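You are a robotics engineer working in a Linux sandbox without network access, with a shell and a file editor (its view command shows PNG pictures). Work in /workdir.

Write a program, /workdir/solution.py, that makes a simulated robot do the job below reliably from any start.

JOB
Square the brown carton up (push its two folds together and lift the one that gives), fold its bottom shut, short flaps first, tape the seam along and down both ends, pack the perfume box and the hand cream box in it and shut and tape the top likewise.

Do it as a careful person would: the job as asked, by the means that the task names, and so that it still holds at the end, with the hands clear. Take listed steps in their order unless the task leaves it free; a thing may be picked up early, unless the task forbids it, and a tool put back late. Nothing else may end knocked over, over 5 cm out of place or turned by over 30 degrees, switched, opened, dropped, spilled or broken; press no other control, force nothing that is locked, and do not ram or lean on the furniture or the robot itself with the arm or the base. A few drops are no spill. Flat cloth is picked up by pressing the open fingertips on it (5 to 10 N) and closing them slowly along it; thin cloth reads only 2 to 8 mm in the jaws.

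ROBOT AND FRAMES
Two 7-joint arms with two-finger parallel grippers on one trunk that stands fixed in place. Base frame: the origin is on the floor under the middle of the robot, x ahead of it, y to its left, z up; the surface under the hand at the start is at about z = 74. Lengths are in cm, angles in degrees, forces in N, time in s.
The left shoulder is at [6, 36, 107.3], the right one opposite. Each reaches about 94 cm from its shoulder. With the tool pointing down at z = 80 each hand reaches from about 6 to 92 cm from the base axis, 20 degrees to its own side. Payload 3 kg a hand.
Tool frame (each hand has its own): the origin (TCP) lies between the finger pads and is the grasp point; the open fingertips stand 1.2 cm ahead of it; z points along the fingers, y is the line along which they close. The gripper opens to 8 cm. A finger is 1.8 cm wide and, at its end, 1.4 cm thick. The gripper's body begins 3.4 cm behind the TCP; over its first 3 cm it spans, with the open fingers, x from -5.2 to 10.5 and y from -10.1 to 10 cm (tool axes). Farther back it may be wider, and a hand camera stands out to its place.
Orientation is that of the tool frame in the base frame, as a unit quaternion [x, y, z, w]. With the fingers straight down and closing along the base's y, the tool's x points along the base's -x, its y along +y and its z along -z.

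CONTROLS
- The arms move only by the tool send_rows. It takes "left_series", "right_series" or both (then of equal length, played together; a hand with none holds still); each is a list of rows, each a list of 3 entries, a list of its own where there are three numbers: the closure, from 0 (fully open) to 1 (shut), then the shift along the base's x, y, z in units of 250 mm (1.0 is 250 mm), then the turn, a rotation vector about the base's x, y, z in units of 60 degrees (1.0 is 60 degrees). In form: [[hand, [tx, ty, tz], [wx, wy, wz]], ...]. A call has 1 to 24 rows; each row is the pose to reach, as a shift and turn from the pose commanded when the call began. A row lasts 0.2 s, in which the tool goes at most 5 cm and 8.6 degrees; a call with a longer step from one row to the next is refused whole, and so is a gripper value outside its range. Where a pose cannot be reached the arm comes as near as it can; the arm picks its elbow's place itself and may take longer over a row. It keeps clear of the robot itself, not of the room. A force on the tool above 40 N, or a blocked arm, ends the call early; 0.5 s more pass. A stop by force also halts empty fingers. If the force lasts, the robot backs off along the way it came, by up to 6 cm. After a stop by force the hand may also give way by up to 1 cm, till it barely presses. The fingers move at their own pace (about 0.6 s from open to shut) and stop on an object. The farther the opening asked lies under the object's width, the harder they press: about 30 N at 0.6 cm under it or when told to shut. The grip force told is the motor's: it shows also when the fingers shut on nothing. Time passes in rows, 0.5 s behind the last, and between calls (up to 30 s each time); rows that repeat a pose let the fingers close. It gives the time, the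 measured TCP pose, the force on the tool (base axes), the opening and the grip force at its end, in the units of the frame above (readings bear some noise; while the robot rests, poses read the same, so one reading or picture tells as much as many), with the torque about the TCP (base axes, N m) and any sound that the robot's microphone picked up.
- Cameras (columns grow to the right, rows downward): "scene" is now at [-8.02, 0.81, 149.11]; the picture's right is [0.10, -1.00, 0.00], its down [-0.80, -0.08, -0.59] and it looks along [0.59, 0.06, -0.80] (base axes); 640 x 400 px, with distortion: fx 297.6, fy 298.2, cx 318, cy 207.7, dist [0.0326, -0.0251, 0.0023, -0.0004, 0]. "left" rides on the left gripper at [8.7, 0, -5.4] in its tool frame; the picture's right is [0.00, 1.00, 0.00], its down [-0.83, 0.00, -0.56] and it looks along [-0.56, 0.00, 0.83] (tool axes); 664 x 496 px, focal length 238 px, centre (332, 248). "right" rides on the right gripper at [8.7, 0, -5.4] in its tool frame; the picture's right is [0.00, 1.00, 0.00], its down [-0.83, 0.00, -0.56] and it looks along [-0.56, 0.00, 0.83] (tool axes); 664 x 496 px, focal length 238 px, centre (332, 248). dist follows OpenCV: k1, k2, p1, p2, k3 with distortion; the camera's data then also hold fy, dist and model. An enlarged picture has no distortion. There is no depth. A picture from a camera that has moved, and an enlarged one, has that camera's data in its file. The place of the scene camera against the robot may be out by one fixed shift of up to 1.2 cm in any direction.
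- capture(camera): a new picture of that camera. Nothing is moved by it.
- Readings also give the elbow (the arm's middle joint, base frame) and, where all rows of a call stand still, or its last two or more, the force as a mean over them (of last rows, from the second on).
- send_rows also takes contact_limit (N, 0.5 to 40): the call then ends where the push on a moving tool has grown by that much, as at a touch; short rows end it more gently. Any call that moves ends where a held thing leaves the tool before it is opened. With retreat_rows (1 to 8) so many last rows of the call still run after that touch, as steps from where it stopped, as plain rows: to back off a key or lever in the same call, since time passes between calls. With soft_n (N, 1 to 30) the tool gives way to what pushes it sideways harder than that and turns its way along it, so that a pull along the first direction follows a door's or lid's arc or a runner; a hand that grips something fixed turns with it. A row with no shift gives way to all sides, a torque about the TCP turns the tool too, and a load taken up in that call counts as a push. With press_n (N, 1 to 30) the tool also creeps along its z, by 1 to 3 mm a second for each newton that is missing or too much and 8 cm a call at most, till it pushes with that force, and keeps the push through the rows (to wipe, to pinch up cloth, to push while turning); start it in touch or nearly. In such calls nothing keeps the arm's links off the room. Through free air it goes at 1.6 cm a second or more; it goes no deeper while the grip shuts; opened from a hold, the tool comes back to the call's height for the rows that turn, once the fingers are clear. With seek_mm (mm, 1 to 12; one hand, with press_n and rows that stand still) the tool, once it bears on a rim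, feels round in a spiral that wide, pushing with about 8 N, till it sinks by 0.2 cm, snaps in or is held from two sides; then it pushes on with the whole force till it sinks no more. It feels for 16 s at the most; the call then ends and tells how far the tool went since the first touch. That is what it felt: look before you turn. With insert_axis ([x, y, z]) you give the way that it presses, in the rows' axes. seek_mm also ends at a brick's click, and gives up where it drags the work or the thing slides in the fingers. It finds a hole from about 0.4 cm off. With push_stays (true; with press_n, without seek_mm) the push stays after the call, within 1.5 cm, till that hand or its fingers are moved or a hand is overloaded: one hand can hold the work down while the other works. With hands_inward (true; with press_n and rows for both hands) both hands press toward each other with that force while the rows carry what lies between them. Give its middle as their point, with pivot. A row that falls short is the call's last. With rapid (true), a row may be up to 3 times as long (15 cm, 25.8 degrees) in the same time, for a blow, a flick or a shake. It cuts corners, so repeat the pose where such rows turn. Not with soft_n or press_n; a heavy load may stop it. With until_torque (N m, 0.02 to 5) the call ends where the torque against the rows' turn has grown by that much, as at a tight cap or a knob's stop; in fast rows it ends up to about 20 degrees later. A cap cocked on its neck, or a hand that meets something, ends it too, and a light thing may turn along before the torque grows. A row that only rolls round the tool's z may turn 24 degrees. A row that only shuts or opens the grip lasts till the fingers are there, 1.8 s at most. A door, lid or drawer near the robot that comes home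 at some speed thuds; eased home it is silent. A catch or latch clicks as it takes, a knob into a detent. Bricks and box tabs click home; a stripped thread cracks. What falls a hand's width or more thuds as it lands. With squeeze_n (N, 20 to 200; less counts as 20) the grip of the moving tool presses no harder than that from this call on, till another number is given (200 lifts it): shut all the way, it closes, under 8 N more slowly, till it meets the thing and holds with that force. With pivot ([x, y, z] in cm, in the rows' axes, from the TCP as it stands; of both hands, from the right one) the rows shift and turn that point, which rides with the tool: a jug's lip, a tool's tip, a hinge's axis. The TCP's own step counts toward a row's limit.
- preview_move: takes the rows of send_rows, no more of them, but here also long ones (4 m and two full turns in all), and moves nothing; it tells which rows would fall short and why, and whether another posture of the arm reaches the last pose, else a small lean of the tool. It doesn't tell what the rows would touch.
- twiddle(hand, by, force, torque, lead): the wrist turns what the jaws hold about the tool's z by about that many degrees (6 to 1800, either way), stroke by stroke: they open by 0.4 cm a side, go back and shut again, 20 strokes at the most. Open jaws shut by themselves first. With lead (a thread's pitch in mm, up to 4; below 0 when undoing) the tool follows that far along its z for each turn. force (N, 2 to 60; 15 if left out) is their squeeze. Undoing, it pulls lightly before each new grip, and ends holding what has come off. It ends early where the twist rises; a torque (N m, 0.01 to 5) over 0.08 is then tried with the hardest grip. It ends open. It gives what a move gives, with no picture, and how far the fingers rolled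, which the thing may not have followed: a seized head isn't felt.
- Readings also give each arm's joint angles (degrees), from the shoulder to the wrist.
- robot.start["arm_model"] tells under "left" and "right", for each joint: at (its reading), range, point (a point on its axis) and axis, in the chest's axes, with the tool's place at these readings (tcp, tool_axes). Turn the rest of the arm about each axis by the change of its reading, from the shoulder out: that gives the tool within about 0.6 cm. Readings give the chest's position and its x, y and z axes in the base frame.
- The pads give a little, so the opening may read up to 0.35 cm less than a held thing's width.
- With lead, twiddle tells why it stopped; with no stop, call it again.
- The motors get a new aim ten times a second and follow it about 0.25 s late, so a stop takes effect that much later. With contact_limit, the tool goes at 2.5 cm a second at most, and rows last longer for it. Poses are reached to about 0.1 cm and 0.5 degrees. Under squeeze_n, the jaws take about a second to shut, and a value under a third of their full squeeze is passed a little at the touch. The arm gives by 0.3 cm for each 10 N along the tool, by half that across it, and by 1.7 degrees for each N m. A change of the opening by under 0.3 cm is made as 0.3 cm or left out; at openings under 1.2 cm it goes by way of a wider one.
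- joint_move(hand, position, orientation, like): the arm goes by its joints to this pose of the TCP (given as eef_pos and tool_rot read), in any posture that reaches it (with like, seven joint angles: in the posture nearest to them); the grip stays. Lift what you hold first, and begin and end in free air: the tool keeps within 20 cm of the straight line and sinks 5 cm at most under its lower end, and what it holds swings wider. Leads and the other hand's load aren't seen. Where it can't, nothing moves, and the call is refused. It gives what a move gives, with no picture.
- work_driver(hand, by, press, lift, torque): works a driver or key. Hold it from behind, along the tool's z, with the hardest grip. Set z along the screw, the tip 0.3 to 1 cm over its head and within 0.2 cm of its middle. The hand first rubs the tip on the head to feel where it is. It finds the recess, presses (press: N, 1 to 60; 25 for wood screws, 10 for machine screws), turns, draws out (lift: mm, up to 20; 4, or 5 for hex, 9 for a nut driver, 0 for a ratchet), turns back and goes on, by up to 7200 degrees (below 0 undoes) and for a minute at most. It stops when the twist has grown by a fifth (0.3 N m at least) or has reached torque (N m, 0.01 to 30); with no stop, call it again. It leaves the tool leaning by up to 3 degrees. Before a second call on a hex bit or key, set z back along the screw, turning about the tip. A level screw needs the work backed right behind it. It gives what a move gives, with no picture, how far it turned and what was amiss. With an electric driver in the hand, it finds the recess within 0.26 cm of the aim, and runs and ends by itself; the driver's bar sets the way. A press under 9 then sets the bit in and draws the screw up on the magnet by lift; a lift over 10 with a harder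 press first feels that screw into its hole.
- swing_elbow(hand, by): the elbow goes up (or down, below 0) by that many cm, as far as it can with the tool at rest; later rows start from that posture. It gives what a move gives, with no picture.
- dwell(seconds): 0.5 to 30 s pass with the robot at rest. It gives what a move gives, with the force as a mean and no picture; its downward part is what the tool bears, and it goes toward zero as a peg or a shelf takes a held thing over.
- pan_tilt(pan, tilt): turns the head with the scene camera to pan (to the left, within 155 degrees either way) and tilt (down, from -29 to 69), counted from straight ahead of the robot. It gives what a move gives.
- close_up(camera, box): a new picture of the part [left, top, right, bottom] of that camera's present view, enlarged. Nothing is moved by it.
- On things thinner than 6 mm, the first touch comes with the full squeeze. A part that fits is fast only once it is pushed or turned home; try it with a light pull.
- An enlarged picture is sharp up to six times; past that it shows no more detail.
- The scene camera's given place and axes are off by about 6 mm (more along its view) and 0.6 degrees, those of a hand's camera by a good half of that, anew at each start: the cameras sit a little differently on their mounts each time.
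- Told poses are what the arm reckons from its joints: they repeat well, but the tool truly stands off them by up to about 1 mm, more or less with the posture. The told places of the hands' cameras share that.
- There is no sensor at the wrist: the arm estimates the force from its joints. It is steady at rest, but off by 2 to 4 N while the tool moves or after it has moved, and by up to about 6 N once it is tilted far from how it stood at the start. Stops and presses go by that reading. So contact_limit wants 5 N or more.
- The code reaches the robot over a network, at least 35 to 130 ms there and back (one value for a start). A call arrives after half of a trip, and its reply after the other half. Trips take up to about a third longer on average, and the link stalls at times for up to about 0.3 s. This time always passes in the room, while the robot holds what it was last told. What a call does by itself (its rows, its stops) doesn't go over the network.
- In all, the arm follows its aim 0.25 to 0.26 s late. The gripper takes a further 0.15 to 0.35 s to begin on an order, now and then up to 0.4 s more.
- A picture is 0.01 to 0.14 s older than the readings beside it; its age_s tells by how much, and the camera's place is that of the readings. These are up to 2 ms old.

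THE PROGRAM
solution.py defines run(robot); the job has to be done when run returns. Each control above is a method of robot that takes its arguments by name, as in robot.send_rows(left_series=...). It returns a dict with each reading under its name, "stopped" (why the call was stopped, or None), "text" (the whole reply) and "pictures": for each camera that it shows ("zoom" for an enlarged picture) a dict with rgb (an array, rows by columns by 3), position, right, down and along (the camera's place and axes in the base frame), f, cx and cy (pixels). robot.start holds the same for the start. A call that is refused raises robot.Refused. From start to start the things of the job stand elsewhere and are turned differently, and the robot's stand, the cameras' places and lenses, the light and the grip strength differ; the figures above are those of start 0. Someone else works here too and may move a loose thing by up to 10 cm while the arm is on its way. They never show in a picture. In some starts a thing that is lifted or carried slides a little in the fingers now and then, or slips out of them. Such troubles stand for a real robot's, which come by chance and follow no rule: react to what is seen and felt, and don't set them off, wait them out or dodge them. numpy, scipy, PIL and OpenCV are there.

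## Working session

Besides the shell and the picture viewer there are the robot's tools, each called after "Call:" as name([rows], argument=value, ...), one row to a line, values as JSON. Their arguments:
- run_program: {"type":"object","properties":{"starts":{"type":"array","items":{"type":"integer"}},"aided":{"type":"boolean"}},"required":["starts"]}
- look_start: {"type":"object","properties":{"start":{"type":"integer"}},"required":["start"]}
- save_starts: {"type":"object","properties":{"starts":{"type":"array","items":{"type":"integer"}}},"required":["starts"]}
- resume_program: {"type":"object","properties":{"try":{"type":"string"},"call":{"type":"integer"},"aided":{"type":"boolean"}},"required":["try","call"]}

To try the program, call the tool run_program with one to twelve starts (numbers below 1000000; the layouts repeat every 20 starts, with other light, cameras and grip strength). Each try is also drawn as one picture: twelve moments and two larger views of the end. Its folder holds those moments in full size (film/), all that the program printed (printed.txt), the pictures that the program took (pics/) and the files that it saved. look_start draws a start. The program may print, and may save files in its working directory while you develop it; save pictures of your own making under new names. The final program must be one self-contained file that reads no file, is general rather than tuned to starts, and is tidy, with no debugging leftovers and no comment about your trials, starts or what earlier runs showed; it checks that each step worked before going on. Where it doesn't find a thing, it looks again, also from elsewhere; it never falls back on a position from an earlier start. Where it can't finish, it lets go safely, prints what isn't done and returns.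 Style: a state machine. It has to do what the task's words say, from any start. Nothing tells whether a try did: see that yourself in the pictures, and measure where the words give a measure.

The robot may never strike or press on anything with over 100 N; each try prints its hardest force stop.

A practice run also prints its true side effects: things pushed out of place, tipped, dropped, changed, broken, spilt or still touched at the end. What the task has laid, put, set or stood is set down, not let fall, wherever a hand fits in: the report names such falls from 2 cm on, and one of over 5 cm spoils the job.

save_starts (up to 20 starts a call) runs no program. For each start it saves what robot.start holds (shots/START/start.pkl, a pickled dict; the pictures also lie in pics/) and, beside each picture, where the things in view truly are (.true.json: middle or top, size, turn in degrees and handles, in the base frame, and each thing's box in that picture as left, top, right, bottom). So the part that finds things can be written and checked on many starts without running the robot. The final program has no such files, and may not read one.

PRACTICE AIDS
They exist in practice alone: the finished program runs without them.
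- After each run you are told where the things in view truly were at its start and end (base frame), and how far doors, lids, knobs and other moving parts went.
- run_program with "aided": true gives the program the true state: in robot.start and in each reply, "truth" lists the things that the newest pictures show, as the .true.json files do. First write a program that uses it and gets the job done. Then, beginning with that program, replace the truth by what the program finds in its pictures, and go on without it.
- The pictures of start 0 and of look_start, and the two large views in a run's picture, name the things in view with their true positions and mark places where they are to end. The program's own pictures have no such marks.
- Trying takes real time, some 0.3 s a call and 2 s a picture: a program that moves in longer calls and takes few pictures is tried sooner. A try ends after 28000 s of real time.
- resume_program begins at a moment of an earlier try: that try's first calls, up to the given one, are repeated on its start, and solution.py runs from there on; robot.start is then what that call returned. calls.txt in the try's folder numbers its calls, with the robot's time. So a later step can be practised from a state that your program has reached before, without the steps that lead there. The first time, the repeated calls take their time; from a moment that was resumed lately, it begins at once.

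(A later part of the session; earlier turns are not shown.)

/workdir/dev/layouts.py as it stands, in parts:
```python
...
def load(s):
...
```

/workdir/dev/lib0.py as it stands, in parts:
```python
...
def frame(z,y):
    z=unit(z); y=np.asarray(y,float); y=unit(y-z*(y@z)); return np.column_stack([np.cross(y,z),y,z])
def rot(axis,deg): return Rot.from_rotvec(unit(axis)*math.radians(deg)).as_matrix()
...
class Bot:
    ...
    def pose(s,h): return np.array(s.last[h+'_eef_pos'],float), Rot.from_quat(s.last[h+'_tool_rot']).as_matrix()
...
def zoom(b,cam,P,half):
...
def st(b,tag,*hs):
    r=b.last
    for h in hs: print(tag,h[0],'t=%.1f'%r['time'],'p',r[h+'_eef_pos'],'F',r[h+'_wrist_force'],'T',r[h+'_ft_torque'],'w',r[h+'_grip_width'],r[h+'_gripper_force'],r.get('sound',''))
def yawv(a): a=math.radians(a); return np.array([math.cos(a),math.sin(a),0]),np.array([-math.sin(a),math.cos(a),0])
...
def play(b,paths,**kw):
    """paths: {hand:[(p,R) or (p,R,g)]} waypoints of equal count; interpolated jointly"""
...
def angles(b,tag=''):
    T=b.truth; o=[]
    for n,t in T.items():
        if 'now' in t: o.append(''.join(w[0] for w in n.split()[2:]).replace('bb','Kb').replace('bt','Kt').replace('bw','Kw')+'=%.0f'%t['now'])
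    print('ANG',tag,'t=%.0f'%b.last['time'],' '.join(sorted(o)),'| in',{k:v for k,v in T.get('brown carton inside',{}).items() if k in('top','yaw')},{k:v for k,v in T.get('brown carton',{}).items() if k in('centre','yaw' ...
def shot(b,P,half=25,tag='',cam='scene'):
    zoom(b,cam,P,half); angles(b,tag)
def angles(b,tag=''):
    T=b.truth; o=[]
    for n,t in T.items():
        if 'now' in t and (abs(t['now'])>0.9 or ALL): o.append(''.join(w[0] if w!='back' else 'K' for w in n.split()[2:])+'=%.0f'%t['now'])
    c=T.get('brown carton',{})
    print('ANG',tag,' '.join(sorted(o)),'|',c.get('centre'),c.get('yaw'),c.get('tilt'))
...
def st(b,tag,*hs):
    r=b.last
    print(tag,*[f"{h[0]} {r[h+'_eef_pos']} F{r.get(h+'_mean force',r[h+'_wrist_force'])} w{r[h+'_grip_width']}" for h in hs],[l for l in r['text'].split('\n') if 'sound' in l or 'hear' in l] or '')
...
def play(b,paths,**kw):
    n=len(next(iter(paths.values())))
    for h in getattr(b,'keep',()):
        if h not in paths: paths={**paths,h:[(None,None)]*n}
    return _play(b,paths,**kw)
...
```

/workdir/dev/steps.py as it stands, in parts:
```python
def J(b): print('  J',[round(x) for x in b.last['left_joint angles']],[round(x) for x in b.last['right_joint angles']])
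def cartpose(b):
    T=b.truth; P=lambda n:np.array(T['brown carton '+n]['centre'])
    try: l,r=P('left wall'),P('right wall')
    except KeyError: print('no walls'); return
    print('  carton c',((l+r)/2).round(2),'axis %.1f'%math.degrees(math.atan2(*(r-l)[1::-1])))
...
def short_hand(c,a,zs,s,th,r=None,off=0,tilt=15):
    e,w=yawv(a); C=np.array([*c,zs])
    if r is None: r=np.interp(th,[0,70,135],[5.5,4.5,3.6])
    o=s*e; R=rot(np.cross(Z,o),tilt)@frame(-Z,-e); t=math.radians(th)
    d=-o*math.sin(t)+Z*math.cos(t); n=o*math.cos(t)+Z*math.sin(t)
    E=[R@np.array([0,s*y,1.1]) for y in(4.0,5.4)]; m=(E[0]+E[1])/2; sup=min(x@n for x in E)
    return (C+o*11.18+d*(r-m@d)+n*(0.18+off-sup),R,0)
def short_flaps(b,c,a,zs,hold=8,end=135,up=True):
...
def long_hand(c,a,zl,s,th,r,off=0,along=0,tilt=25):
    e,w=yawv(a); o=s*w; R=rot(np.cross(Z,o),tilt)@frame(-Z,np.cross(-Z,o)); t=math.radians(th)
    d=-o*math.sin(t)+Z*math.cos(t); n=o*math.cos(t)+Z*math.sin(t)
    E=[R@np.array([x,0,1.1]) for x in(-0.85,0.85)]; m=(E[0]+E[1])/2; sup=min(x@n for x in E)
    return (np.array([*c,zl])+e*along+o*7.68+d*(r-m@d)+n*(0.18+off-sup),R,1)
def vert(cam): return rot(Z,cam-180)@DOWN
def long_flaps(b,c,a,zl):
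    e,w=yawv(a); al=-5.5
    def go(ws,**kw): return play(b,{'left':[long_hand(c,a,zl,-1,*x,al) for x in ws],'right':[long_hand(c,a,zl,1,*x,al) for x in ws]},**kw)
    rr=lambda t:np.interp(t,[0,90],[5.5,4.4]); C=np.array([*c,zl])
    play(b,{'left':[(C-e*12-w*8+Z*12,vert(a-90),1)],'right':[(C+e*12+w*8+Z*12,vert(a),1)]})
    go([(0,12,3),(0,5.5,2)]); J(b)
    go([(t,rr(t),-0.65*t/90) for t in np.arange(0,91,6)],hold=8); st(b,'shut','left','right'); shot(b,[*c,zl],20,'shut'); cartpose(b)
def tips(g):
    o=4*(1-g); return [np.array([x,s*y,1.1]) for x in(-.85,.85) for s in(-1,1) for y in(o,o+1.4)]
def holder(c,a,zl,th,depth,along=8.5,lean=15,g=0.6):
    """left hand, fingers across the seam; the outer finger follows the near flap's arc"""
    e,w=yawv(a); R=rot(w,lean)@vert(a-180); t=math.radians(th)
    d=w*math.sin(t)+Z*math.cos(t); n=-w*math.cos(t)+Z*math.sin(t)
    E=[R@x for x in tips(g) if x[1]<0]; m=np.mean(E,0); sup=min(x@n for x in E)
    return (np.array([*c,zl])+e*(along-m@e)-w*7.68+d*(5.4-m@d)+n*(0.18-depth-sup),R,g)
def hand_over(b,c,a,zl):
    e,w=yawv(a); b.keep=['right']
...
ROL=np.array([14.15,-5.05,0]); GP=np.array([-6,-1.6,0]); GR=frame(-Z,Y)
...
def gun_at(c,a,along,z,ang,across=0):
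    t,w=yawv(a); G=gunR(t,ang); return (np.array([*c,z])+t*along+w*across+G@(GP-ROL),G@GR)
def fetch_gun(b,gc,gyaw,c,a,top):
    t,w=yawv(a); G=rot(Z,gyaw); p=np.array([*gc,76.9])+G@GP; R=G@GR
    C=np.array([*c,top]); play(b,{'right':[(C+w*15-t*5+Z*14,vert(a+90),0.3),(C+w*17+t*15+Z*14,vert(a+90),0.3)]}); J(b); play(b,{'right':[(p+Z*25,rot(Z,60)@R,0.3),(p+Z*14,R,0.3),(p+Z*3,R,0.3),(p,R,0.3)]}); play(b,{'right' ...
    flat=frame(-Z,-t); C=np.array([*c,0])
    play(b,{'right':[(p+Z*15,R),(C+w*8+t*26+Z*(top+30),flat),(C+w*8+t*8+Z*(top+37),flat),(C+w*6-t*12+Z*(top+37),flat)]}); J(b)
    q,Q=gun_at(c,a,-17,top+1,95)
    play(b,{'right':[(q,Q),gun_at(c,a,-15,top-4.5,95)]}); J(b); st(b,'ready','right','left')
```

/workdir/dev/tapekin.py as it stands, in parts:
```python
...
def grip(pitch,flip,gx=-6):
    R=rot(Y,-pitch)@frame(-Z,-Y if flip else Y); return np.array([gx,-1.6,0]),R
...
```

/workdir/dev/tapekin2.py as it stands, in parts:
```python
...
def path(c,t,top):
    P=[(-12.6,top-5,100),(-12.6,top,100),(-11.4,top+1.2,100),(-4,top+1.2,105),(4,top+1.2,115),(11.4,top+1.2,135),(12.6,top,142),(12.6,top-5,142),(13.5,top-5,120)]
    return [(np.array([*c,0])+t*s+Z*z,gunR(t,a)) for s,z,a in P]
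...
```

Call:
resume_program(try="029_start3", call=65, aided=true)

```text
start 3: the program ran to its end; ended at 176 s after 8 calls; force stops 0; side effects: parcel back bottom is still touched; picture: runs/032_start3/film.png
truly, at the start (base frame, cm): brown carton middle [45.5, -8.5, 74.2], turned -90.0 degrees; perfume box middle [49.5, 28.8, 76.4], turned -154.0 degrees; brown carton inside top [41.2, -8.5, 81.8], turned -90.0 degrees; hand cream box middle [55.3, 18.2, 76.2], turned -149.0 degrees; brown carton back top flap middle [54.1, -23.5, 75.1], turned to 0.0 degrees (shut 90.0, open 0.0); wooden tray middle [52.4, 23.5, 74.6], turned -61.0 degrees; brown carton back wall middle [45.5, -23.5, 75.1], turned to 178.0 degrees (shut 90.0, open 0.0); brown carton front top flap middle [54.1, -8.5, 74.2], turned to 0.0 degrees (shut 90.0, open 0.0); brown carton left top flap middle [53.7, -5.0, 74.8], turned to 0.0 degrees (shut 90.0, open 0.0); brown carton left wall middle [45.5, -5.0, 74.8], turned to 2.0 degrees (shut 90.0, open 0.0); carton leaflet middle [85.5, -16.0, 87.3], turned -90.0 degrees; brown carton back bottom flap middle [36.8, -23.5, 75.1], turned to 0.0 degrees (shut 90.0, open 0.0); brown carton front bottom flap middle [36.8, -8.5, 74.2], turned to 0.0 degrees (shut 90.0, open 0.0); brown carton left bottom flap middle [37.2, -5.0, 74.8], turned to 0.0 degrees (shut 90.0, open 0.0); red tape gun middle [47.6, -47.0, 76.9], turned 0.0 degrees
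truly, at the end (base frame, cm): brown carton middle [43.4, -11.7, 86.4], turned -116.0 degrees; perfume box middle [49.5, 28.8, 76.4], turned -154.0 degrees; brown carton inside top [50.3, -15.0, 90.6], turned -116.0 degrees; hand cream box middle [55.3, 18.2, 76.2], turned -149.0 degrees; brown carton left bottom flap middle [53.4, -8.4, 90.8], turned to 90.2 degrees (shut 90.0, open 0.0); brown carton back bottom flap middle [53.7, -16.8, 91.2], turned to 90.3 degrees (shut 90.0, open 0.0); brown carton front bottom flap middle [45.9, -12.9, 93.7], turned to 48.9 degrees (shut 90.0, open 0.0); brown carton left wall middle [55.1, -5.0, 86.4], turned to 89.6 degrees (shut 90.0, open 0.0); brown carton back wall middle [57.2, -18.4, 86.4], turned to 90.4 degrees (shut 90.0, open 0.0); brown carton right bottom flap middle [47.1, -21.7, 90.8], turned to 90.2 degrees (shut 90.0, open 0.0); brown carton left top flap middle [55.1, -5.0, 78.1], turned to 0.0 degrees (shut 90.0, open 0.0); brown carton right wall middle [45.4, -25.1, 86.4], turned to 89.6 degrees (shut 90.0, open 0.0); brown carton back top flap middle [57.0, -18.3, 77.8], turned to 3.4 degrees (shut 90.0, open 0.0); brown carton front top flap middle [43.3, -11.6, 77.8], turned to -1.5 degrees (shut 90.0, open 0.0); brown carton right top flap middle [45.4, -25.1, 78.2], turned to 0.0 degrees (shut 90.0, open 0.0); carton leaflet middle [85.5, -16.0, 87.3], turned -90.0 degrees
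truly, parts that move: brown carton back top flap turns from 90 (shut) to 0 (open) degrees: 0 at the start, 0 to 3.4 on the way, 3.4 at the end; brown carton back wall turns from 90 (shut) to 0 (open) degrees: 178 at the start, 90.4 to 178 on the way, 90.4 at the end; brown carton front top flap turns from 90 (shut) to 0 (open) degrees: 0 at the start, -1.5 to 0.7 on the way, -1.5 at the end; brown carton left top flap turns from 90 (shut) to 0 (open) degrees: 0 at the start, 0 to 0 on the way, 0 at the end; brown carton left wall turns from 90 (shut) to 0 (open) degrees: 2 at the start, 2 to 89.6 on the way, 89.6 at the end; brown carton back bottom flap turns from 90 (shut) to 0 (open) degrees: 0 at the start, 0 to 90.3 on the way, 90.3 at the end; brown carton front bottom flap turns from 90 (shut) to 0 (open) degrees: 0 at the start, 0 to 90.3 on the way, 48.9 at the end; brown carton left bottom flap turns from 90 (shut) to 0 (open) degrees: 0 at the start, 0 to 90.2 on the way, 90.2 at the end
  J [-7, 2, 54, 139, -35, 20, 54] [9, 26, 8, 95, 13, 79, -143]
shut l [49.22, -8.55, 92.83] F[2.15, -3.51, 12.64] w0.0 r [55.51, -11.37, 92.82] F[-7.46, 0.56, 18.75] w0.0 
ANG shut Kbf=90 Kw=90 fbf=90 lbf=90 lw=90 rbf=90 rw=90 | [43.1, -11.5, 86.4] -116.0 90
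  carton c [ 50.  -14.9  86.4] axis -115.4
SHORT left 11.3 56.6 [2.4, 27.7, 61.2, 111.7, -41.6, 51.9, 21.6] ['left hand out of reach, approached as far as the arm can: row 6 (row 6: the arm would meet the other arm; short by 0.3 cm and 5.0 degrees)', "left joints allow a turn about the tool's z of: [240.0, -100.0]", "right joints allow a turn about the tool's z of: [0.0, -70.0]"]
```

```bash
cd /workdir; tail -9 runs/032_start3/calls.txt | tr '\n' ';'; cat >> dev/lib0.py <<'E'
def preview(b,paths):
    args={}
    for h,ws in paths.items():
        a,A=b.cmd[h]
        args[h+'_series']=[[float(w[2] if len(w)>2 else b.grip[h]),list((np.array(w[0])-a)/25),list(np.degrees(Rot.from_matrix(w[1]@A.T).as_rotvec())/60)] for w in ws]
    return b.r.preview_move(**args)['text']
E
cat dev/lib0.py dev/steps.py > solution.py; cat >> solution.py <<'E'
def run(robot):
    b=Bot(robot); c=(50,-14.9); a=245; zl=91.2; e,w=yawv(a)
    print(robot.start['text'][-300:])
    for al,lean in((8.5,15),(9.5,15),(9.5,20),(12,15)):
        p,R,g=holder(c,a,zl,30,-2,al,lean)
        ws=[(b.cmd['left'][0]+Z*6-w*6,b.cmd['left'][1],1),(p-w*9+Z*2,b.cmd['left'][1],1),(p-w*9+Z*2,R,g),(p,R,g),holder(c,a,zl,60,0,al,lean),holder(c,a,zl,90,0,al,lean)]
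        print(al,lean,preview(b,{'left':ws}))
E
```

```text
65 159.8 s close_up;66 160.8 s send_rows;67 163.8 s send_rows;68 167.3 s send_rows;69 172.8 s send_rows;70 172.9 s capture;71 173.0 s close_up;72 174.6 s send_rows;73 176.5 s send_rows;
```

Call:
resume_program(try="032_start3", call=71, aided=true)

```text
start 3: the program ran to its end; ended at 173 s after 4 calls; force stops 0; side effects: parcel back bottom is still touched; parcel front bottom is still touched; picture: runs/033_start3/film.png
truly, at the start (base frame, cm): brown carton middle [45.5, -8.5, 74.2], turned -90.0 degrees; perfume box middle [49.5, 28.8, 76.4], turned -154.0 degrees; brown carton inside top [41.2, -8.5, 81.8], turned -90.0 degrees; hand cream box middle [55.3, 18.2, 76.2], turned -149.0 degrees; brown carton back top flap middle [54.1, -23.5, 75.1], turned to 0.0 degrees (shut 90.0, open 0.0); wooden tray middle [52.4, 23.5, 74.6], turned -61.0 degrees; brown carton back wall middle [45.5, -23.5, 75.1], turned to 178.0 degrees (shut 90.0, open 0.0); brown carton front top flap middle [54.1, -8.5, 74.2], turned to 0.0 degrees (shut 90.0, open 0.0); brown carton left top flap middle [53.7, -5.0, 74.8], turned to 0.0 degrees (shut 90.0, open 0.0); brown carton left wall middle [45.5, -5.0, 74.8], turned to 2.0 degrees (shut 90.0, open 0.0); carton leaflet middle [85.5, -16.0, 87.3], turned -90.0 degrees; brown carton back bottom flap middle [36.8, -23.5, 75.1], turned to 0.0 degrees (shut 90.0, open 0.0); brown carton front bottom flap middle [36.8, -8.5, 74.2], turned to 0.0 degrees (shut 90.0, open 0.0); brown carton left bottom flap middle [37.2, -5.0, 74.8], turned to 0.0 degrees (shut 90.0, open 0.0); red tape gun middle [47.6, -47.0, 76.9], turned 0.0 degrees
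truly, at the end (base frame, cm): brown carton middle [43.1, -11.5, 86.4], turned -116.0 degrees; perfume box middle [49.5, 28.8, 76.4], turned -154.0 degrees; brown carton inside top [50.0, -14.9, 90.6], turned -116.0 degrees; hand cream box middle [55.3, 18.2, 76.2], turned -149.0 degrees; brown carton left bottom flap middle [53.2, -8.3, 90.8], turned to 90.2 degrees (shut 90.0, open 0.0); brown carton front bottom flap middle [46.5, -13.2, 91.2], turned to 90.3 degrees (shut 90.0, open 0.0); brown carton back bottom flap middle [53.5, -16.6, 91.2], turned to 90.3 degrees (shut 90.0, open 0.0); brown carton left wall middle [54.8, -4.8, 86.4], turned to 89.5 degrees (shut 90.0, open 0.0); brown carton back wall middle [56.9, -18.3, 86.4], turned to 90.5 degrees (shut 90.0, open 0.0); brown carton right bottom flap middle [46.8, -21.6, 90.8], turned to 90.2 degrees (shut 90.0, open 0.0); brown carton left top flap middle [54.8, -4.8, 78.1], turned to 0.0 degrees (shut 90.0, open 0.0); brown carton front top flap middle [43.1, -11.6, 77.8], turned to 0.4 degrees (shut 90.0, open 0.0); brown carton back top flap middle [56.8, -18.3, 77.8], turned to 1.2 degrees (shut 90.0, open 0.0); brown carton right wall middle [45.2, -25.0, 86.4], turned to 89.5 degrees (shut 90.0, open 0.0); brown carton right top flap middle [45.1, -25.0, 78.2], turned to 0.0 degrees (shut 90.0, open 0.0); carton leaflet middle [85.5, -16.0, 87.3], turned -90.0 degrees
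truly, parts that move: brown carton back top flap turns from 90 (shut) to 0 (open) degrees: 0 at the start, 0 to 1.2 on the way, 1.2 at the end; brown carton back wall turns from 90 (shut) to 0 (open) degrees: 178 at the start, 90.5 to 178 on the way, 90.5 at the end; brown carton front top flap turns from 90 (shut) to 0 (open) degrees: 0 at the start, 0 to 0.7 on the way, 0.4 at the end; brown carton left top flap turns from 90 (shut) to 0 (open) degrees: 0 at the start, 0 to 0 on the way, 0 at the end; brown carton left wall turns from 90 (shut) to 0 (open) degrees: 2 at the start, 2 to 89.5 on the way, 89.5 at the end; brown carton back bottom flap turns from 90 (shut) to 0 (open) degrees: 0 at the start, 0 to 90.3 on the way, 90.3 at the end; brown carton front bottom flap turns from 90 (shut) to 0 (open) degrees: 0 at the start, 0 to 90.3 on the way, 90.3 at the end; brown carton left bottom flap turns from 90 (shut) to 0 (open) degrees: 0 at the start, 0 to 90.2 on the way, 90.2 at the end
3.65 times; it has an f, cx and cy of its own
8.5 15 left hand would fall short: row 4, 5, 6 (row 4: the arm would meet the other arm; short by 8.5 cm and 0.0 degrees; another posture of the arm reaches the last pose)
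9.5 15 left hand would fall short: row 4, 5, 6 (row 4: the arm would meet the other arm; short by 8.6 cm and 0.0 degrees; another posture of the arm reaches the last pose)
9.5 20 left hand would fall short: row 4 (row 4: the arm would meet the other arm; short by 5.8 cm and 0.0 degrees; another posture of the arm reaches the last pose)
12 15 left hand would fall short: row 4, 5, 6 (row 4: the arm would meet the other arm; short by 8.1 cm and 0.0 degrees; another posture of the arm reaches the last pose)
```

```bash
cd /workdir; python3 - <<'E'
s=open('/workdir/dev/steps.py').read()
a=s.index('def long_flaps'); b=s.index('ROL=')
s=s[:a]+'''def long_flaps(b,c,a,zl):
    e,w=yawv(a); al=0
    def go(ws,**kw): return play(b,{'left':[long_hand(c,a,zl,-1,*x,al) for x in ws],'right':[long_hand(c,a,zl,1,*x,al) for x in ws]},**kw)
    rr=lambda t:np.interp(t,[0,90],[5.5,4.4]); C=np.array([*c,zl])
    play(b,{'left':[(C-e*12-w*8+Z*12,vert(a-90),1)],'right':[(C+e*12+w*8+Z*12,vert(a),1)]})
    go([(0,12,3),(0,5.5,2)]); J(b)
    go([(t,rr(t),-0.55*t/90) for t in np.arange(0,91,6)],hold=8); st(b,'shut','left','right'); shot(b,[*c,zl],20,'shut'); cartpose(b)
    go([(t,rr(t),0.2) for t in (80,65,50,35)]+[(30,7,3)])
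def tips(g):
    o=4*(1-g); return [np.array([x,s*y,1.1]) for x in(-.85,.85) for s in(-1,1) for y in(o,o+1.4)]
def holder(c,a,z,along,cam,lean,g):
    """left hand with a finger on each long flap, lowest edge at z; leans toward the travel end"""
    e,w=yawv(a); R=vert(a+cam); ax=R[:,1]*np.sign(R[:,1]@w); R=rot(ax,lean)@R
    p=np.array([*c,0])+e*along-R[:,2]*1.1; p[2]=z-min((R@x)[2] for x in tips(g))
    return (p,R,g)
'''+s[b:]
a=s.index('def fetch_gun')
s=s[:a]+'''def fetch_gun(b,gc,gyaw,c,a,top):
    t,w=yawv(a); G=rot(Z,gyaw); p=np.array([*gc,76.9])+G@GP; R=G@GR; C=np.array([*c,top])
    play(b,{'right':[(C+w*10+t*15+Z*14,vert(a+10),0.3),(p+Z*14,R,0.3),(p+Z*3,R,0.3),(p,R,0.3)],'left':[(C-t*25-w*20+Z*15,vert(a-70),0)]*4}); play(b,{'right':[(p,R,1)]},hold=5); st(b,'gun','right')
    flat=frame(-Z,-t)
    play(b,{'right':[(p+Z*15,R),(C+t*22+Z*14,flat),(C+t*5+Z*27,rot(-t,45)@flat),gun_at(c,a,-17,top+8,95),gun_at(c,a,-15.5,top-4.5,95)]}); J(b); st(b,'ready','right')
'''
open('/workdir/dev/steps.py','w').write(s)
E
cat dev/lib0.py dev/steps.py > solution.py; cat >> solution.py <<'E'
def run(robot):
    b=Bot(robot); c=(50,-14.9); a=245; top=91.4; e,w=yawv(a)
    play(b,{h:[(b.cmd[h][0]+Z*9,None)] for h in('left','right')})
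    long_flaps(b,c,a,91.2)
    fetch_gun(b,(47.6,-47),0,c,a,top); shot(b,[*c,top],25,'ready')
    gp=[gun_at(c,a,-12.5,top-4.5,95),gun_at(c,a,-12.5,top+1.2,95)]+[gun_at(c,a,s,top+1.2,95) for s in(-10,-8,-6,-4,-2,0)]
    for cam,lean in((-45,15),(-45,25),(-180,15),(-180,25),(-30,15)):
        H=holder(c,a,top,8,cam,lean,0); hs=[(H[0]-w*15+Z*8,vert(a-90),0),(H[0]-w*15+Z*8,H[1],0),(H[0]+Z*8,H[1],0),H]
        print(cam,lean,preview(b,{'left':hs+[H]*len(gp),'right':[b.cmd['right']]*4+gp}))
E
```

```text
(no output)
```

Call:
resume_program(try="029_start3", call=65, aided=true)

```text
start 3: the program ran to its end; ended at 190 s after 17 calls; force stops 0; side effects: parcel gun is still touched; picture: runs/034_start3/film.png
truly, at the start (base frame, cm): brown carton middle [45.5, -8.5, 74.2], turned -90.0 degrees; perfume box middle [49.5, 28.8, 76.4], turned -154.0 degrees; brown carton inside top [41.2, -8.5, 81.8], turned -90.0 degrees; hand cream box middle [55.3, 18.2, 76.2], turned -149.0 degrees; brown carton back top flap middle [54.1, -23.5, 75.1], turned to 0.0 degrees (shut 90.0, open 0.0); wooden tray middle [52.4, 23.5, 74.6], turned -61.0 degrees; brown carton back wall middle [45.5, -23.5, 75.1], turned to 178.0 degrees (shut 90.0, open 0.0); brown carton front top flap middle [54.1, -8.5, 74.2], turned to 0.0 degrees (shut 90.0, open 0.0); brown carton left top flap middle [53.7, -5.0, 74.8], turned to 0.0 degrees (shut 90.0, open 0.0); brown carton left wall middle [45.5, -5.0, 74.8], turned to 2.0 degrees (shut 90.0, open 0.0); carton leaflet middle [85.5, -16.0, 87.3], turned -90.0 degrees; brown carton back bottom flap middle [36.8, -23.5, 75.1], turned to 0.0 degrees (shut 90.0, open 0.0); brown carton front bottom flap middle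 [36.8, -8.5, 74.2], turned to 0.0 degrees (shut 90.0, open 0.0); brown carton left bottom flap middle [37.2, -5.0, 74.8], turned to 0.0 degrees (shut 90.0, open 0.0); red tape gun middle [47.6, -47.0, 76.9], turned 0.0 degrees
truly, at the end (base frame, cm): brown carton middle [43.2, -11.5, 86.4], turned -115.0 degrees; perfume box middle [49.5, 28.8, 76.4], turned -154.0 degrees; brown carton inside top [50.1, -14.8, 90.6], turned -115.0 degrees; hand cream box middle [55.3, 18.2, 76.2], turned -149.0 degrees; red tape gun middle [58.2, 2.7, 101.4], turned 62.0 degrees; brown carton left bottom flap middle [53.1, -8.2, 91.0], turned to 87.8 degrees (shut 90.0, open 0.0); brown carton left wall middle [54.8, -4.8, 86.4], turned to 88.9 degrees (shut 90.0, open 0.0); brown carton front bottom flap middle [45.8, -12.8, 93.7], turned to 48.8 degrees (shut 90.0, open 0.0); brown carton back bottom flap middle [54.3, -17.1, 93.7], turned to 48.9 degrees (shut 90.0, open 0.0); brown carton back wall middle [56.9, -18.3, 86.4], turned to 91.1 degrees (shut 90.0, open 0.0); brown carton right bottom flap middle [47.0, -21.6, 90.9], turned to 88.7 degrees (shut 90.0, open 0.0); brown carton left top flap middle [54.8, -4.8, 78.2], turned to 0.0 degrees (shut 90.0, open 0.0); wooden tray middle [52.4, 23.5, 74.6], turned -61.0 degrees; brown carton front top flap middle [43.2, -11.5, 77.8], turned to 0.3 degrees (shut 90.0, open 0.0); brown carton right wall middle [45.3, -25.1, 86.4], turned to 88.9 degrees (shut 90.0, open 0.0); brown carton right top flap middle [45.3, -25.1, 78.2], turned to 0.0 degrees (shut 90.0, open 0.0)
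truly, parts that move: brown carton back top flap turns from 90 (shut) to 0 (open) degrees: 0 at the start, 0 to 0 on the way, 0 at the end; brown carton back wall turns from 90 (shut) to 0 (open) degrees: 178 at the start, 90.7 to 178 on the way, 91.1 at the end; brown carton front top flap turns from 90 (shut) to 0 (open) degrees: 0 at the start, 0 to 0.7 on the way, 0.3 at the end; brown carton left top flap turns from 90 (shut) to 0 (open) degrees: 0 at the start, 0 to 0 on the way, 0 at the end; brown carton left wall turns from 90 (shut) to 0 (open) degrees: 2 at the start, 2 to 89.3 on the way, 88.9 at the end; brown carton back bottom flap turns from 90 (shut) to 0 (open) degrees: 0 at the start, 0 to 90.3 on the way, 48.9 at the end; brown carton front bottom flap turns from 90 (shut) to 0 (open) degrees: 0 at the start, 0 to 90.3 on the way, 48.8 at the end; brown carton left bottom flap turns from 90 (shut) to 0 (open) degrees: 0 at the start, 0 to 90.2 on the way, 87.8 at the end
  J [4, 8, 49, 133, -43, 26, 64] [8, 20, 4, 104, 14, 77, -148]
shut l [46.83, -13.51, 92.83] F[1.67, -4.06, 10.21] w0.0 r [53.22, -16.38, 92.83] F[-7.22, 1.75, 16.07] w0.0 
ANG shut Kbf=90 Kw=91 fbf=90 lbf=90 lw=89 rbf=90 rw=89 | [43.2, -11.6, 86.4] -115.0 90
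  carton c [ 50.1  -14.95  86.4 ] axis -115.3
gun r [41.54, -48.61, 76.93] F[-0.08, -0.53, 1.9] w2.2 
  J [-4, -26, 30, 143, 14, 61, 12] [6, 59, 22, 55, 54, 126, 60]
ready r [57.28, 0.68, 107.27] F[2.5, 1.1, -2.8] w2.2 
ANG ready Kbf=49 Kw=91 fbf=49 lbf=88 lw=89 rbf=89 rw=89 | [43.2, -11.5, 86.4] -115.0 90
-45 15 left hand would fall short: row 1, 2, 3, 4, 5, 6, 7 (row 1: the arm would meet the other arm; short by 2.1 cm and 1.0 degrees; no clear posture reaches the last pose from here; it does with the tool turned by [-27.0, -10.0, -8.0] degrees about the base axes)
-45 25 left hand would fall short: row 1, 2, 3, 4, 5, 6, 7 (row 1: the arm would meet the other arm; short by 2.1 cm and 1.0 degrees; no clear posture reaches the last pose from here; it does with the tool turned by [-26.0, -9.0, -13.0] degrees about the base axes)
-180 15 left hand would fall short: row 1, 2, 3, 4, 5, 6, 7 (row 1: the arm would meet the other arm; short by 2.3 cm and 1.0 degrees; no clear posture reaches the last pose from here; it does with the tool turned by [-28.0, -10.0, -6.0] degrees about the base axes)
-180 25 left hand would fall short: row 1, 2, 3, 4, 5, 6, 7, 8 (row 1: the arm would meet the other arm; short by 2.5 cm and 1.0 degrees; no clear posture reaches the last pose from here)
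-30 15 left hand would fall short: row 1, 2, 3, 4, 5, 6, 7 (row 1: the arm would meet the other arm; short by 2.3 cm and 1.0 degrees; no clear posture reaches the last pose from here; it does with the tool turned by [-24.0, -17.0, -8.0] degrees about the base axes)
```

```bash
cd /workdir
cat > dev/coll.py <<'E'
import sys,pickle; sys.path.insert(0,'/workdir/dev')
from lib0 import *; from kin import Arm
exec(open('/workdir/dev/steps.py').read())
start=pickle.load(open('/workdir/shots/3/start.pkl','rb')); ARM={h:Arm(start,h) for h in('left','right')}
def meet(P,A,i,j):
    n=np.cross(A[i],A[j]); t=np.cross(P[j]-P[i],A[j])@n/(n@n); return P[i]+A[i]*t
def caps(h,q):
    x,R,P,A=ARM[h].fk(q); S=meet(P,A,0,1); W=meet(P,A,4,5); E=P[3]+A[3]*((S-P[3])@A[3]); T=lambda *v:x+R@np.array(v,float)
    return dict(up=(S,E,6.5),fore=(E,W,6),wr=(W,T(0,0,-21),5.5),l7=(T(0,0,-24),T(0,0,-13),4.8),slab=(T(0,-7.5,-7),T(0,7.5,-7),3.2),cam=(T(9,0,-6.8),T(3,0,-11),2.4),box=(T(-3.5,0,-6.5),T(0,0,-7),2),fin=(T(0,-3,-1),T(0,3,-1),2))
ts=np.linspace(0,1,13)[:,None]
def gap(ql,qr):
    L,Rr=caps('left',ql),caps('right',qr); best=(99,)
    for n,(a,b,r) in L.items():
        for m,(c,d,s) in Rr.items():
            D=np.linalg.norm((a+(b-a)*ts)[:,None]-(c+(d-c)*ts)[None],axis=2).min()-r-s
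            if D<best[0]: best=(round(D,1),n,m)
    return best
def ik(h,pose,q,**k): return ARM[h].ik(pose[0],pose[1],q,**k)
if __name__=='__main__':
    print('sym long flaps (ok)',gap([10,26,41,118,-61,29,72],[15,15,2,119,18,66,-148]))
    c=(50,-14.9);a=245;e,w=yawv(a)
    qr=ik('right',long_hand(c,a,91.2,1,90,4.4,-.65,-5.5),[15,20,2,112,18,66,-146])[0]
    print('032 after',gap([2.4,27.7,61.2,111.7,-41.6,51.9,21.6],qr))
    print('031 ok',gap([86,50,-42,76,20,71,112],[16,20,4,111,17,68,-143]))
    R=rot(w,15)@vert(a-180); 
    for dw in(0,-8.3):
        p=np.array([*c,0])+e*8.8+w*(-4.5+dw)+Z*(98+(dw<0)*1.8); print('033',dw,gap(ik('left',(p,R),[2,27,55,111,-41,52,-20])[0],qr))
    H=holder(c,a,91.4,8,-45,15,0); q=ik('left',(H[0]-w*15+Z*8-e*1.9,vert(a-90)),[-4,-26,30,143,14,61,12],rest=np.array([-4,-26,50,143,14,61,12]))[0]; print('034',q.round(),gap(q,[6,59,22,55,54,126,60]))
E
python3 dev/coll.py
```

```text
sym long flaps (ok) (np.float64(2.1), 'box', 'box')
032 after (np.float64(-1.6), 'wr', 'fore')
031 ok (np.float64(-3.8), 'l7', 'fore')
033 0 (np.float64(-7.0), 'l7', 'fore')
033 -8.3 (np.float64(-5.1), 'l7', 'fore')
034 [  9.  13.  54. 118. -13.  55.  45.] (np.float64(2.8), 'slab', 'up')
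```

```bash
cd /workdir; cat > dev/tapekin3.py <<'E'
from coll import *
def tp(c,a,top):
    P=[(-14,top-4.5,100),(-12.6,top,100),(-11.4,top+1.2,98),(-5,top+1.2,98),(4,top+1.2,115),(11.4,top+1.2,135),(12.6,top,140),(12.6,top-4.5,140),(13.5,top-4.5,120)]
    return [gun_at(c,a,*x) for x in P]
for a in(190,200,210,220):
  for c in((54,-8),(54,-15),(58,-8),(58,-15),(65,-12)):
    out=[]
    for top in(91.4,84.2):
        q=np.array([0,40,10,90,80,90,50.]); Q=[];m=99;E=0
        for p in tp(c,a,top):
            q,e,mm=ik('right',p,q,it=30,rest=np.array([0,20,5,0,0,0,0])+q*np.array([1,1,0,1,1,1,1])*np.array([1,1,0,1,1,1,1])-np.array([0,20,0,0,0,0,0])); Q.append(q); m=min(m,mm); E=max(E,e)
        o='m%2.0f j4 %3.0f..%3.0f%s'%(m,Q[0][3],max(x[3] for x in Q),'!' if E>0.3 else ' ')
        for cam,lean in((-45,12),(-180,12)):
            ql,e,mm=ik('left',holder(c,a,top,7.5,cam,lean,0),[0,20,45,110,-10,80,60 if cam==-45 else -60],it=30)
            o+=' %4.1f(%2.0f)'%(min(gap(ql,x)[0] for x in Q[:4]),mm)
        ql,e,mm=ik('left',holder(c,a,top,-5,-45,0,0),[0,30,35,90,0,80,60],it=30)
        o+=' back %4.1f(%2.0f)%s'%(min(gap(ql,x)[0] for x in Q[5:]),mm,'!' if e>.3 else ' ')
        out.append(o)
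    print(a,c,' | '.join(out))
E
cd dev; python3 tapekin3.py
```

```text
190 (54, -8) m 1 j4  96..173   4.9(52)  3.8(57) back 10.9(60)  | m 3 j4  95..171   4.9(53)  3.8(58) back 10.9(54) 
190 (54, -15) m 2 j4  97..172   4.9(65)  3.8(63) back 10.9(52)  | m 4 j4  97..170   4.9(60)  3.8(56) back 10.9(46) 
190 (58, -8) m 8 j4  85..166   4.9(58)  3.8(63) back 10.9(55)  | m10 j4  84..164   4.9(59)  3.8(61) back 10.9(49) 
190 (58, -15) m 9 j4  87..165   4.9(63)  3.8(59) back 10.9(46)  | m10 j4  86..164   4.9(56)  3.8(53) back 10.9(41) 
190 (65, -12) m21 j4  62..153   4.9(58)  3.8(56) back 10.9(36)  | m22 j4  60..152   4.9(52)  3.8(50) back 10.9(32) 
200 (54, -8) m10 j4  87..164   4.9(55)  3.8(62) back 10.9(62)  | m11 j4  85..163   4.9(56)  3.8(62) back 10.9(56) 
200 (54, -15) m14 j4  89..160   4.9(66)  3.8(61) back 10.9(54)  | m14 j4  88..160   4.9(60)  3.8(55) back 10.9(48) 
200 (58, -8) m17 j4  74..157   4.9(61)  3.8(66) back 10.9(57)  | m18 j4  73..156   4.9(62)  3.8(59) back 10.9(51) 
200 (58, -15) m20 j4  76..154   4.9(62)  3.8(57) back 10.9(48)  | m21 j4  75..153   4.9(56)  3.8(51) back 10.9(43) 
200 (65, -12) m31 j4  39..143   4.9(58)  3.8(53) back 10.9(39)  | m25 j4  35..143   4.9(52)  3.8(48) back 10.9(34) 
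210 (54, -8) m21 j4  76..153   4.9(59)  3.8(67) back 10.9(64)  | m22 j4  75..152   4.9(56)  3.8(61) back 10.9(58) 
210 (54, -15) m25 j4  80..149   4.9(57)  1.8(58) back 10.9(56)  | m25 j4  78..149   4.9(54)  3.3(52) back 10.9(51) 
210 (58, -8) m28 j4  61..146   4.9(63)  3.2(64) back 10.9(59)  | m29 j4  59..145   4.9(59)  3.7(57) back 10.9(53) 
210 (58, -15) m32 j4  65..142   4.4(60)  0.8(54) back 10.9(50)  | m32 j4  64..142   4.9(55)  1.4(49) back 10.9(45) 
210 (65, -12) m 0 j4  21.. 21! -2.5(57) -2.7(51) back  1.3(41)  | m15 j4  21..131!  3.9(51)  1.0(45) back 10.9(37) 
220 (54, -8) m33 j4  65..141   4.1(52)  0.4(65) back 10.9(67)  | m33 j4  64..141   4.9(49)  1.1(59) back 10.9(60) 
220 (54, -15) m37 j4  70..137   1.8(50) -2.0(55) back 10.9(59)  | m37 j4  69..137   2.9(48) -0.6(50) back 10.9(53) 
220 (58, -8) m34 j4  42..133   2.8(54) -0.7(61) back 10.9(61)  | m27 j4  38..133   2.6(52) -0.9(55) back 10.9(55) 
220 (58, -15) m39 j4  51..130   0.2(52) -3.2(51) back 10.9(53)  | m33 j4  49..129   0.7(51) -2.9(46) back 10.9(48) 
220 (65, -12) m 0 j4  21.. 21! -0.6(55) -2.0(48) back -5.7(44)  | m 0 j4  21.. 21!  0.5(49) -2.4(42) back -5.7(39) 
```

```bash
cd /workdir; python3 - <<'E'
s=open('/workdir/dev/steps.py').read()
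s=s.replace("d*(r-m@d)+n*(0.18+off-sup),R,1)","d*(r-m@d)+n*(0.18+off-sup),R,0)")
a=s.index('def long_flaps'); b=s.index('def tips')
s=s[:a]+'''def long_flaps(b,c0,a0,c,a,zl):
    e,w=yawv(a0); c0=np.array(c0); c=np.array(c)
    def go(ws,**kw): return play(b,{'left':[long_hand(x[0],x[1],zl,-1,*x[2:]) for x in ws],'right':[long_hand(x[0],x[1],zl,1,*x[2:]) for x in ws]},**kw)
    rr=lambda t:np.interp(t,[0,90],[5.5,4.4]); C=np.array([*c0,zl])
    play(b,{'left':[(C-e*12-w*8+Z*12,vert(a0-90),0)],'right':[(C+e*12+w*8+Z*12,vert(a0),0)]})
    go([(c0,a0,0,12,3),(c0,a0,0,5.5,2),(c0,a0,0,5.5,0),(c0,a0,12,5.3,0)]); J(b)
    go([(c0+(c-c0)*f,a0+(a-a0)*f,12,5.3,0) for f in np.linspace(0,1,13)],hold=1); st(b,'yawed','left','right'); shot(b,[*c,zl],20,'yawed'); cartpose(b)
    go([(c,a,t,rr(t),-0.5*t/90) for t in np.arange(18,91,6)],hold=8); st(b,'shut','left','right'); shot(b,[*c,zl],20,'shut'); cartpose(b); J(b)
    go([(c,a,t,rr(t),0.2) for t in (80,65,50,35)]+[(c,a,30,7,3)])
'''+s[b:]
a=s.index('def fetch_gun')
s=s[:a]+'''def fetch_gun(b,gc,gyaw,c,a,top):
    t,w=yawv(a); G=rot(Z,gyaw); p=np.array([*gc,76.9])+G@GP; R=G@GR; C=np.array([*c,top])
    play(b,{'right':[(C+w*20+t*4+Z*10,vert(a+40),0.3),(p+Z*14,R,0.3),(p+Z*3,R,0.3),(p,R,0.3)],'left':[(C-w*22+t*5+Z*13,vert(a-50),0)]*4}); play(b,{'right':[(p,R,1)]},hold=5); st(b,'gun','right')
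    q,Q=gun_at(c,a,-17,top+2,98)
    play(b,{'right':[(p+Z*15,R),(C+w*30+Z*20,rot(Z,-30)@R),(q+w*12,Q),(q,Q),gun_at(c,a,-15.5,top-4.5,98)]}); J(b); st(b,'ready','right')
def hold_flaps(b,c,a,top,along=7,cam=-25,lean=12):
    H=lambda z:holder(c,a,z,along,cam,lean,0)
    play(b,{'left':[H(top+8),H(top+4.5)]}); play(b,{'left':[H(top-0.3)]},step=0.6,hold=2); st(b,'holding','left'); shot(b,[*c,top],20,'holding'); cartpose(b); J(b)
'''
open('/workdir/dev/steps.py','w').write(s)
E
cat dev/lib0.py dev/steps.py > solution.py; cat >> solution.py <<'E'
def run(robot):
    b=Bot(robot); c=(55,-12); a=205; top=91.4; e,w=yawv(a)
    play(b,{h:[(b.cmd[h][0]+Z*9,None)] for h in('left','right')})
    long_flaps(b,(50,-14.9),245,c,a,91.2)
    fetch_gun(b,(47.6,-47),0,c,a,top); shot(b,[*c,top],25,'ready')
    hold_flaps(b,c,a,top)
    robot.capture(camera='right'); robot.capture(camera='left'); robot.capture(camera='scene')
E
```

```text
(no output)
```

Call:
resume_program(try="029_start3", call=65, aided=true)

```text
start 3: the program ran to its end; ended at 197 s after 20 calls; force stops 0; side effects: parcel back bottom is still touched; parcel front bottom is still touched; parcel gun is still touched; picture: runs/035_start3/film.png
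truly, at the start (base frame, cm): brown carton middle [45.5, -8.5, 74.2], turned -90.0 degrees; perfume box middle [49.5, 28.8, 76.4], turned -154.0 degrees; brown carton inside top [41.2, -8.5, 81.8], turned -90.0 degrees; hand cream box middle [55.3, 18.2, 76.2], turned -149.0 degrees; brown carton back top flap middle [54.1, -23.5, 75.1], turned to 0.0 degrees (shut 90.0, open 0.0); wooden tray middle [52.4, 23.5, 74.6], turned -61.0 degrees; brown carton back wall middle [45.5, -23.5, 75.1], turned to 178.0 degrees (shut 90.0, open 0.0); brown carton front top flap middle [54.1, -8.5, 74.2], turned to 0.0 degrees (shut 90.0, open 0.0); brown carton left top flap middle [53.7, -5.0, 74.8], turned to 0.0 degrees (shut 90.0, open 0.0); brown carton left wall middle [45.5, -5.0, 74.8], turned to 2.0 degrees (shut 90.0, open 0.0); carton leaflet middle [85.5, -16.0, 87.3], turned -90.0 degrees; brown carton back bottom flap middle [36.8, -23.5, 75.1], turned to 0.0 degrees (shut 90.0, open 0.0); brown carton front bottom flap middle [36.8, -8.5, 74.2], turned to 0.0 degrees (shut 90.0, open 0.0); brown carton left bottom flap middle [37.2, -5.0, 74.8], turned to 0.0 degrees (shut 90.0, open 0.0); red tape gun middle [47.6, -47.0, 76.9], turned 0.0 degrees
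truly, at the end (base frame, cm): brown carton middle [47.8, -7.0, 86.4], turned -155.0 degrees; perfume box middle [49.5, 28.8, 76.4], turned -154.0 degrees; brown carton inside top [51.0, -14.0, 90.6], turned -155.0 degrees; hand cream box middle [55.3, 18.2, 76.2], turned -149.0 degrees; brown carton front bottom flap middle [49.4, -10.5, 91.4], turned to 86.6 degrees (shut 90.0, open 0.0); brown carton back bottom flap middle [52.5, -17.6, 91.4], turned to 87.1 degrees (shut 90.0, open 0.0); brown carton right bottom flap middle [44.3, -17.2, 90.9], turned to 89.5 degrees (shut 90.0, open 0.0); red tape gun middle [71.9, -4.1, 101.7], turned 23.0 degrees; brown carton left bottom flap middle [57.6, -10.9, 90.9], turned to 89.5 degrees (shut 90.0, open 0.0); brown carton right wall middle [40.8, -18.8, 86.4], turned to 89.1 degrees (shut 90.0, open 0.0); brown carton left wall middle [61.1, -9.3, 86.4], turned to 89.1 degrees (shut 90.0, open 0.0); brown carton right top flap middle [40.8, -18.8, 78.2], turned to 0.0 degrees (shut 90.0, open 0.0); brown carton front top flap middle [47.8, -7.1, 77.8], turned to 0.6 degrees (shut 90.0, open 0.0); carton leaflet middle [85.5, -16.0, 87.3], turned -90.0 degrees; wooden tray middle [52.4, 23.5, 74.6], turned -61.0 degrees
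truly, parts that move: brown carton back top flap turns from 90 (shut) to 0 (open) degrees: 0 at the start, 0 to 1.3 on the way, 1.3 at the end; brown carton back wall turns from 90 (shut) to 0 (open) degrees: 178 at the start, 90.7 to 178 on the way, 90.9 at the end; brown carton front top flap turns from 90 (shut) to 0 (open) degrees: 0 at the start, 0 to 1 on the way, 0.6 at the end; brown carton left top flap turns from 90 (shut) to 0 (open) degrees: 0 at the start, 0 to 0 on the way, 0 at the end; brown carton left wall turns from 90 (shut) to 0 (open) degrees: 2 at the start, 2 to 89.3 on the way, 89.1 at the end; brown carton back bottom flap turns from 90 (shut) to 0 (open) degrees: 0 at the start, 0 to 90.3 on the way, 87.1 at the end; brown carton front bottom flap turns from 90 (shut) to 0 (open) degrees: 0 at the start, 0 to 90.3 on the way, 86.6 at the end; brown carton left bottom flap turns from 90 (shut) to 0 (open) degrees: 0 at the start, 0 to 90 on the way, 89.5 at the end
  J [6, 14, 47, 127, -47, 28, 64] [9, 16, 5, 110, 14, 74, -147]
yawed l [51.76, -4.75, 97.55] F[-5.5, 2.3, 0.4] w8.0 r [58.44, -19.35, 97.6] F[1.6, -3.2, 1.9] w7.96 
ANG yawed Kbf=12 Kw=91 fbf=12 ftf=1 lbf=88 lw=89 rbf=89 rw=89 | [47.8, -7.0, 86.4] -155.0 90
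  carton c [ 50.95 -14.05  86.4 ] axis -154.9
shut l [53.61, -8.82, 92.83] F[0.39, -4.45, 13.81] w8.0 r [56.49, -15.14, 92.82] F[-2.27, 5.11, 14.18] w7.96 
ANG shut Kbf=90 Ktf=1 Kw=91 fbf=90 lbf=90 lw=89 rbf=90 rw=89 | [47.8, -7.0, 86.4] -155.0 90
  carton c [ 51.   -14.05  86.4 ] axis -154.8
  J [-11, 36, 53, 118, -43, 20, 4] [11, 14, 6, 124, 31, 51, -120]
gun r [41.55, -48.55, 76.92] F[-0.96, -0.49, 1.19] w2.2 
  J [-77, 25, 121, 136, -25, 60, 35] [-7, 48, 22, 74, 68, 96, 54]
ready r [69.57, -5.23, 107.4] F[1.2, 0.0, -4.7] w2.2 
ANG ready Kbf=49 Kw=91 fbf=49 lbf=88 lw=89 rbf=89 rw=89 | [47.8, -7.0, 86.4] -155.0 90
holding l [48.55, -15.06, 92.98] F[-0.8, -0.67, 12.44] w7.92 
ANG holding Kbf=87 Ktf=1 Kw=91 fbf=87 lbf=90 lw=89 rbf=90 rw=89 | [47.8, -7.0, 86.4] -155.0 90
  carton c [ 50.95 -14.05  86.4 ] axis -154.9
  J [-82, -38, 129, 106, 28, 44, 35] [-7, 48, 22, 74, 68, 96, 54]
```

```bash
cd /workdir
tail -1 runs/035_start3/calls.txt; cat >> dev/steps.py <<'E'
def gst(b,tag):
    r=b.last; t,w=yawv(b.a); F=np.array(r.get('right_mean force',r['right_wrist_force']))-b.F0; L=np.array(r.get('left_mean force',r['left_wrist_force']))
    p,R=b.pose('right'); G=R@GR.T; q=p-G@(GP-ROL)-np.array([*b.c,0])
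    print(tag,'roller %.2f %.2f %.2f'%(q@t,q@w,q[2]),'F t%.1f w%.1f z%.1f'%(F@t,F@w,F[2]),'L t%.1f w%.1f z%.1f'%(L@t,L@w,L[2]),'w',r['right_grip_width'],[l for l in r['text'].split('\n') if 'sound' in l or 'hear' in l] or '')
E
cat dev/lib0.py dev/steps.py > solution.py; cat >> solution.py <<'E'
def run(robot):
    b=Bot(robot); c=(50.95,-14.05); a=205.1; top=91.4; e,w=yawv(a); b.c=c; b.a=a; b.grip['right']=1
    b.go('left',b.cmd['left'][0]+Z*6)
    H=lambda z:holder(c,a,z,7.5,-25,12,0)
    play(b,{'left':[H(top+6),H(top+4.5)]}); play(b,{'left':[H(top-0.6)]},step=0.6,hold=2); b.keep=['left']
    G=lambda *x:gun_at(c,a,*x)
    play(b,{'right':[G(-14,top-5,98)]},hold=3); b.F0=np.array(b.last['right_mean force']); gst(b,'free')
    for s in(-12.6,-12.2,-11.8): play(b,{'right':[G(s,top-5,98)]},step=0.4,hold=3); gst(b,s)
    zoom(b,'right',np.array([*c,top-3])-e*12,9)
    for z in(-3.5,-2,-0.5): play(b,{'right':[G(-11.8,top+z,98)]},step=0.5,hold=2); gst(b,z)
    zoom(b,'right',np.array([*c,top-3])-e*12,9)
    for s,z in((-11.6,0.5),(-11,0.9),(-9,1.0),(-7,1.0),(-5,1.0)): play(b,{'right':[G(s,top+z,98)]},step=0.5,hold=2); gst(b,(s,z))
    zoom(b,'right',np.array([*c,top-2])-e*10,10); zoom(b,'left',np.array([*c,top])-e*7,10); angles(b); cartpose(b); print(list(b.truth))
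E
```

```text
85 197.3 s capture
```

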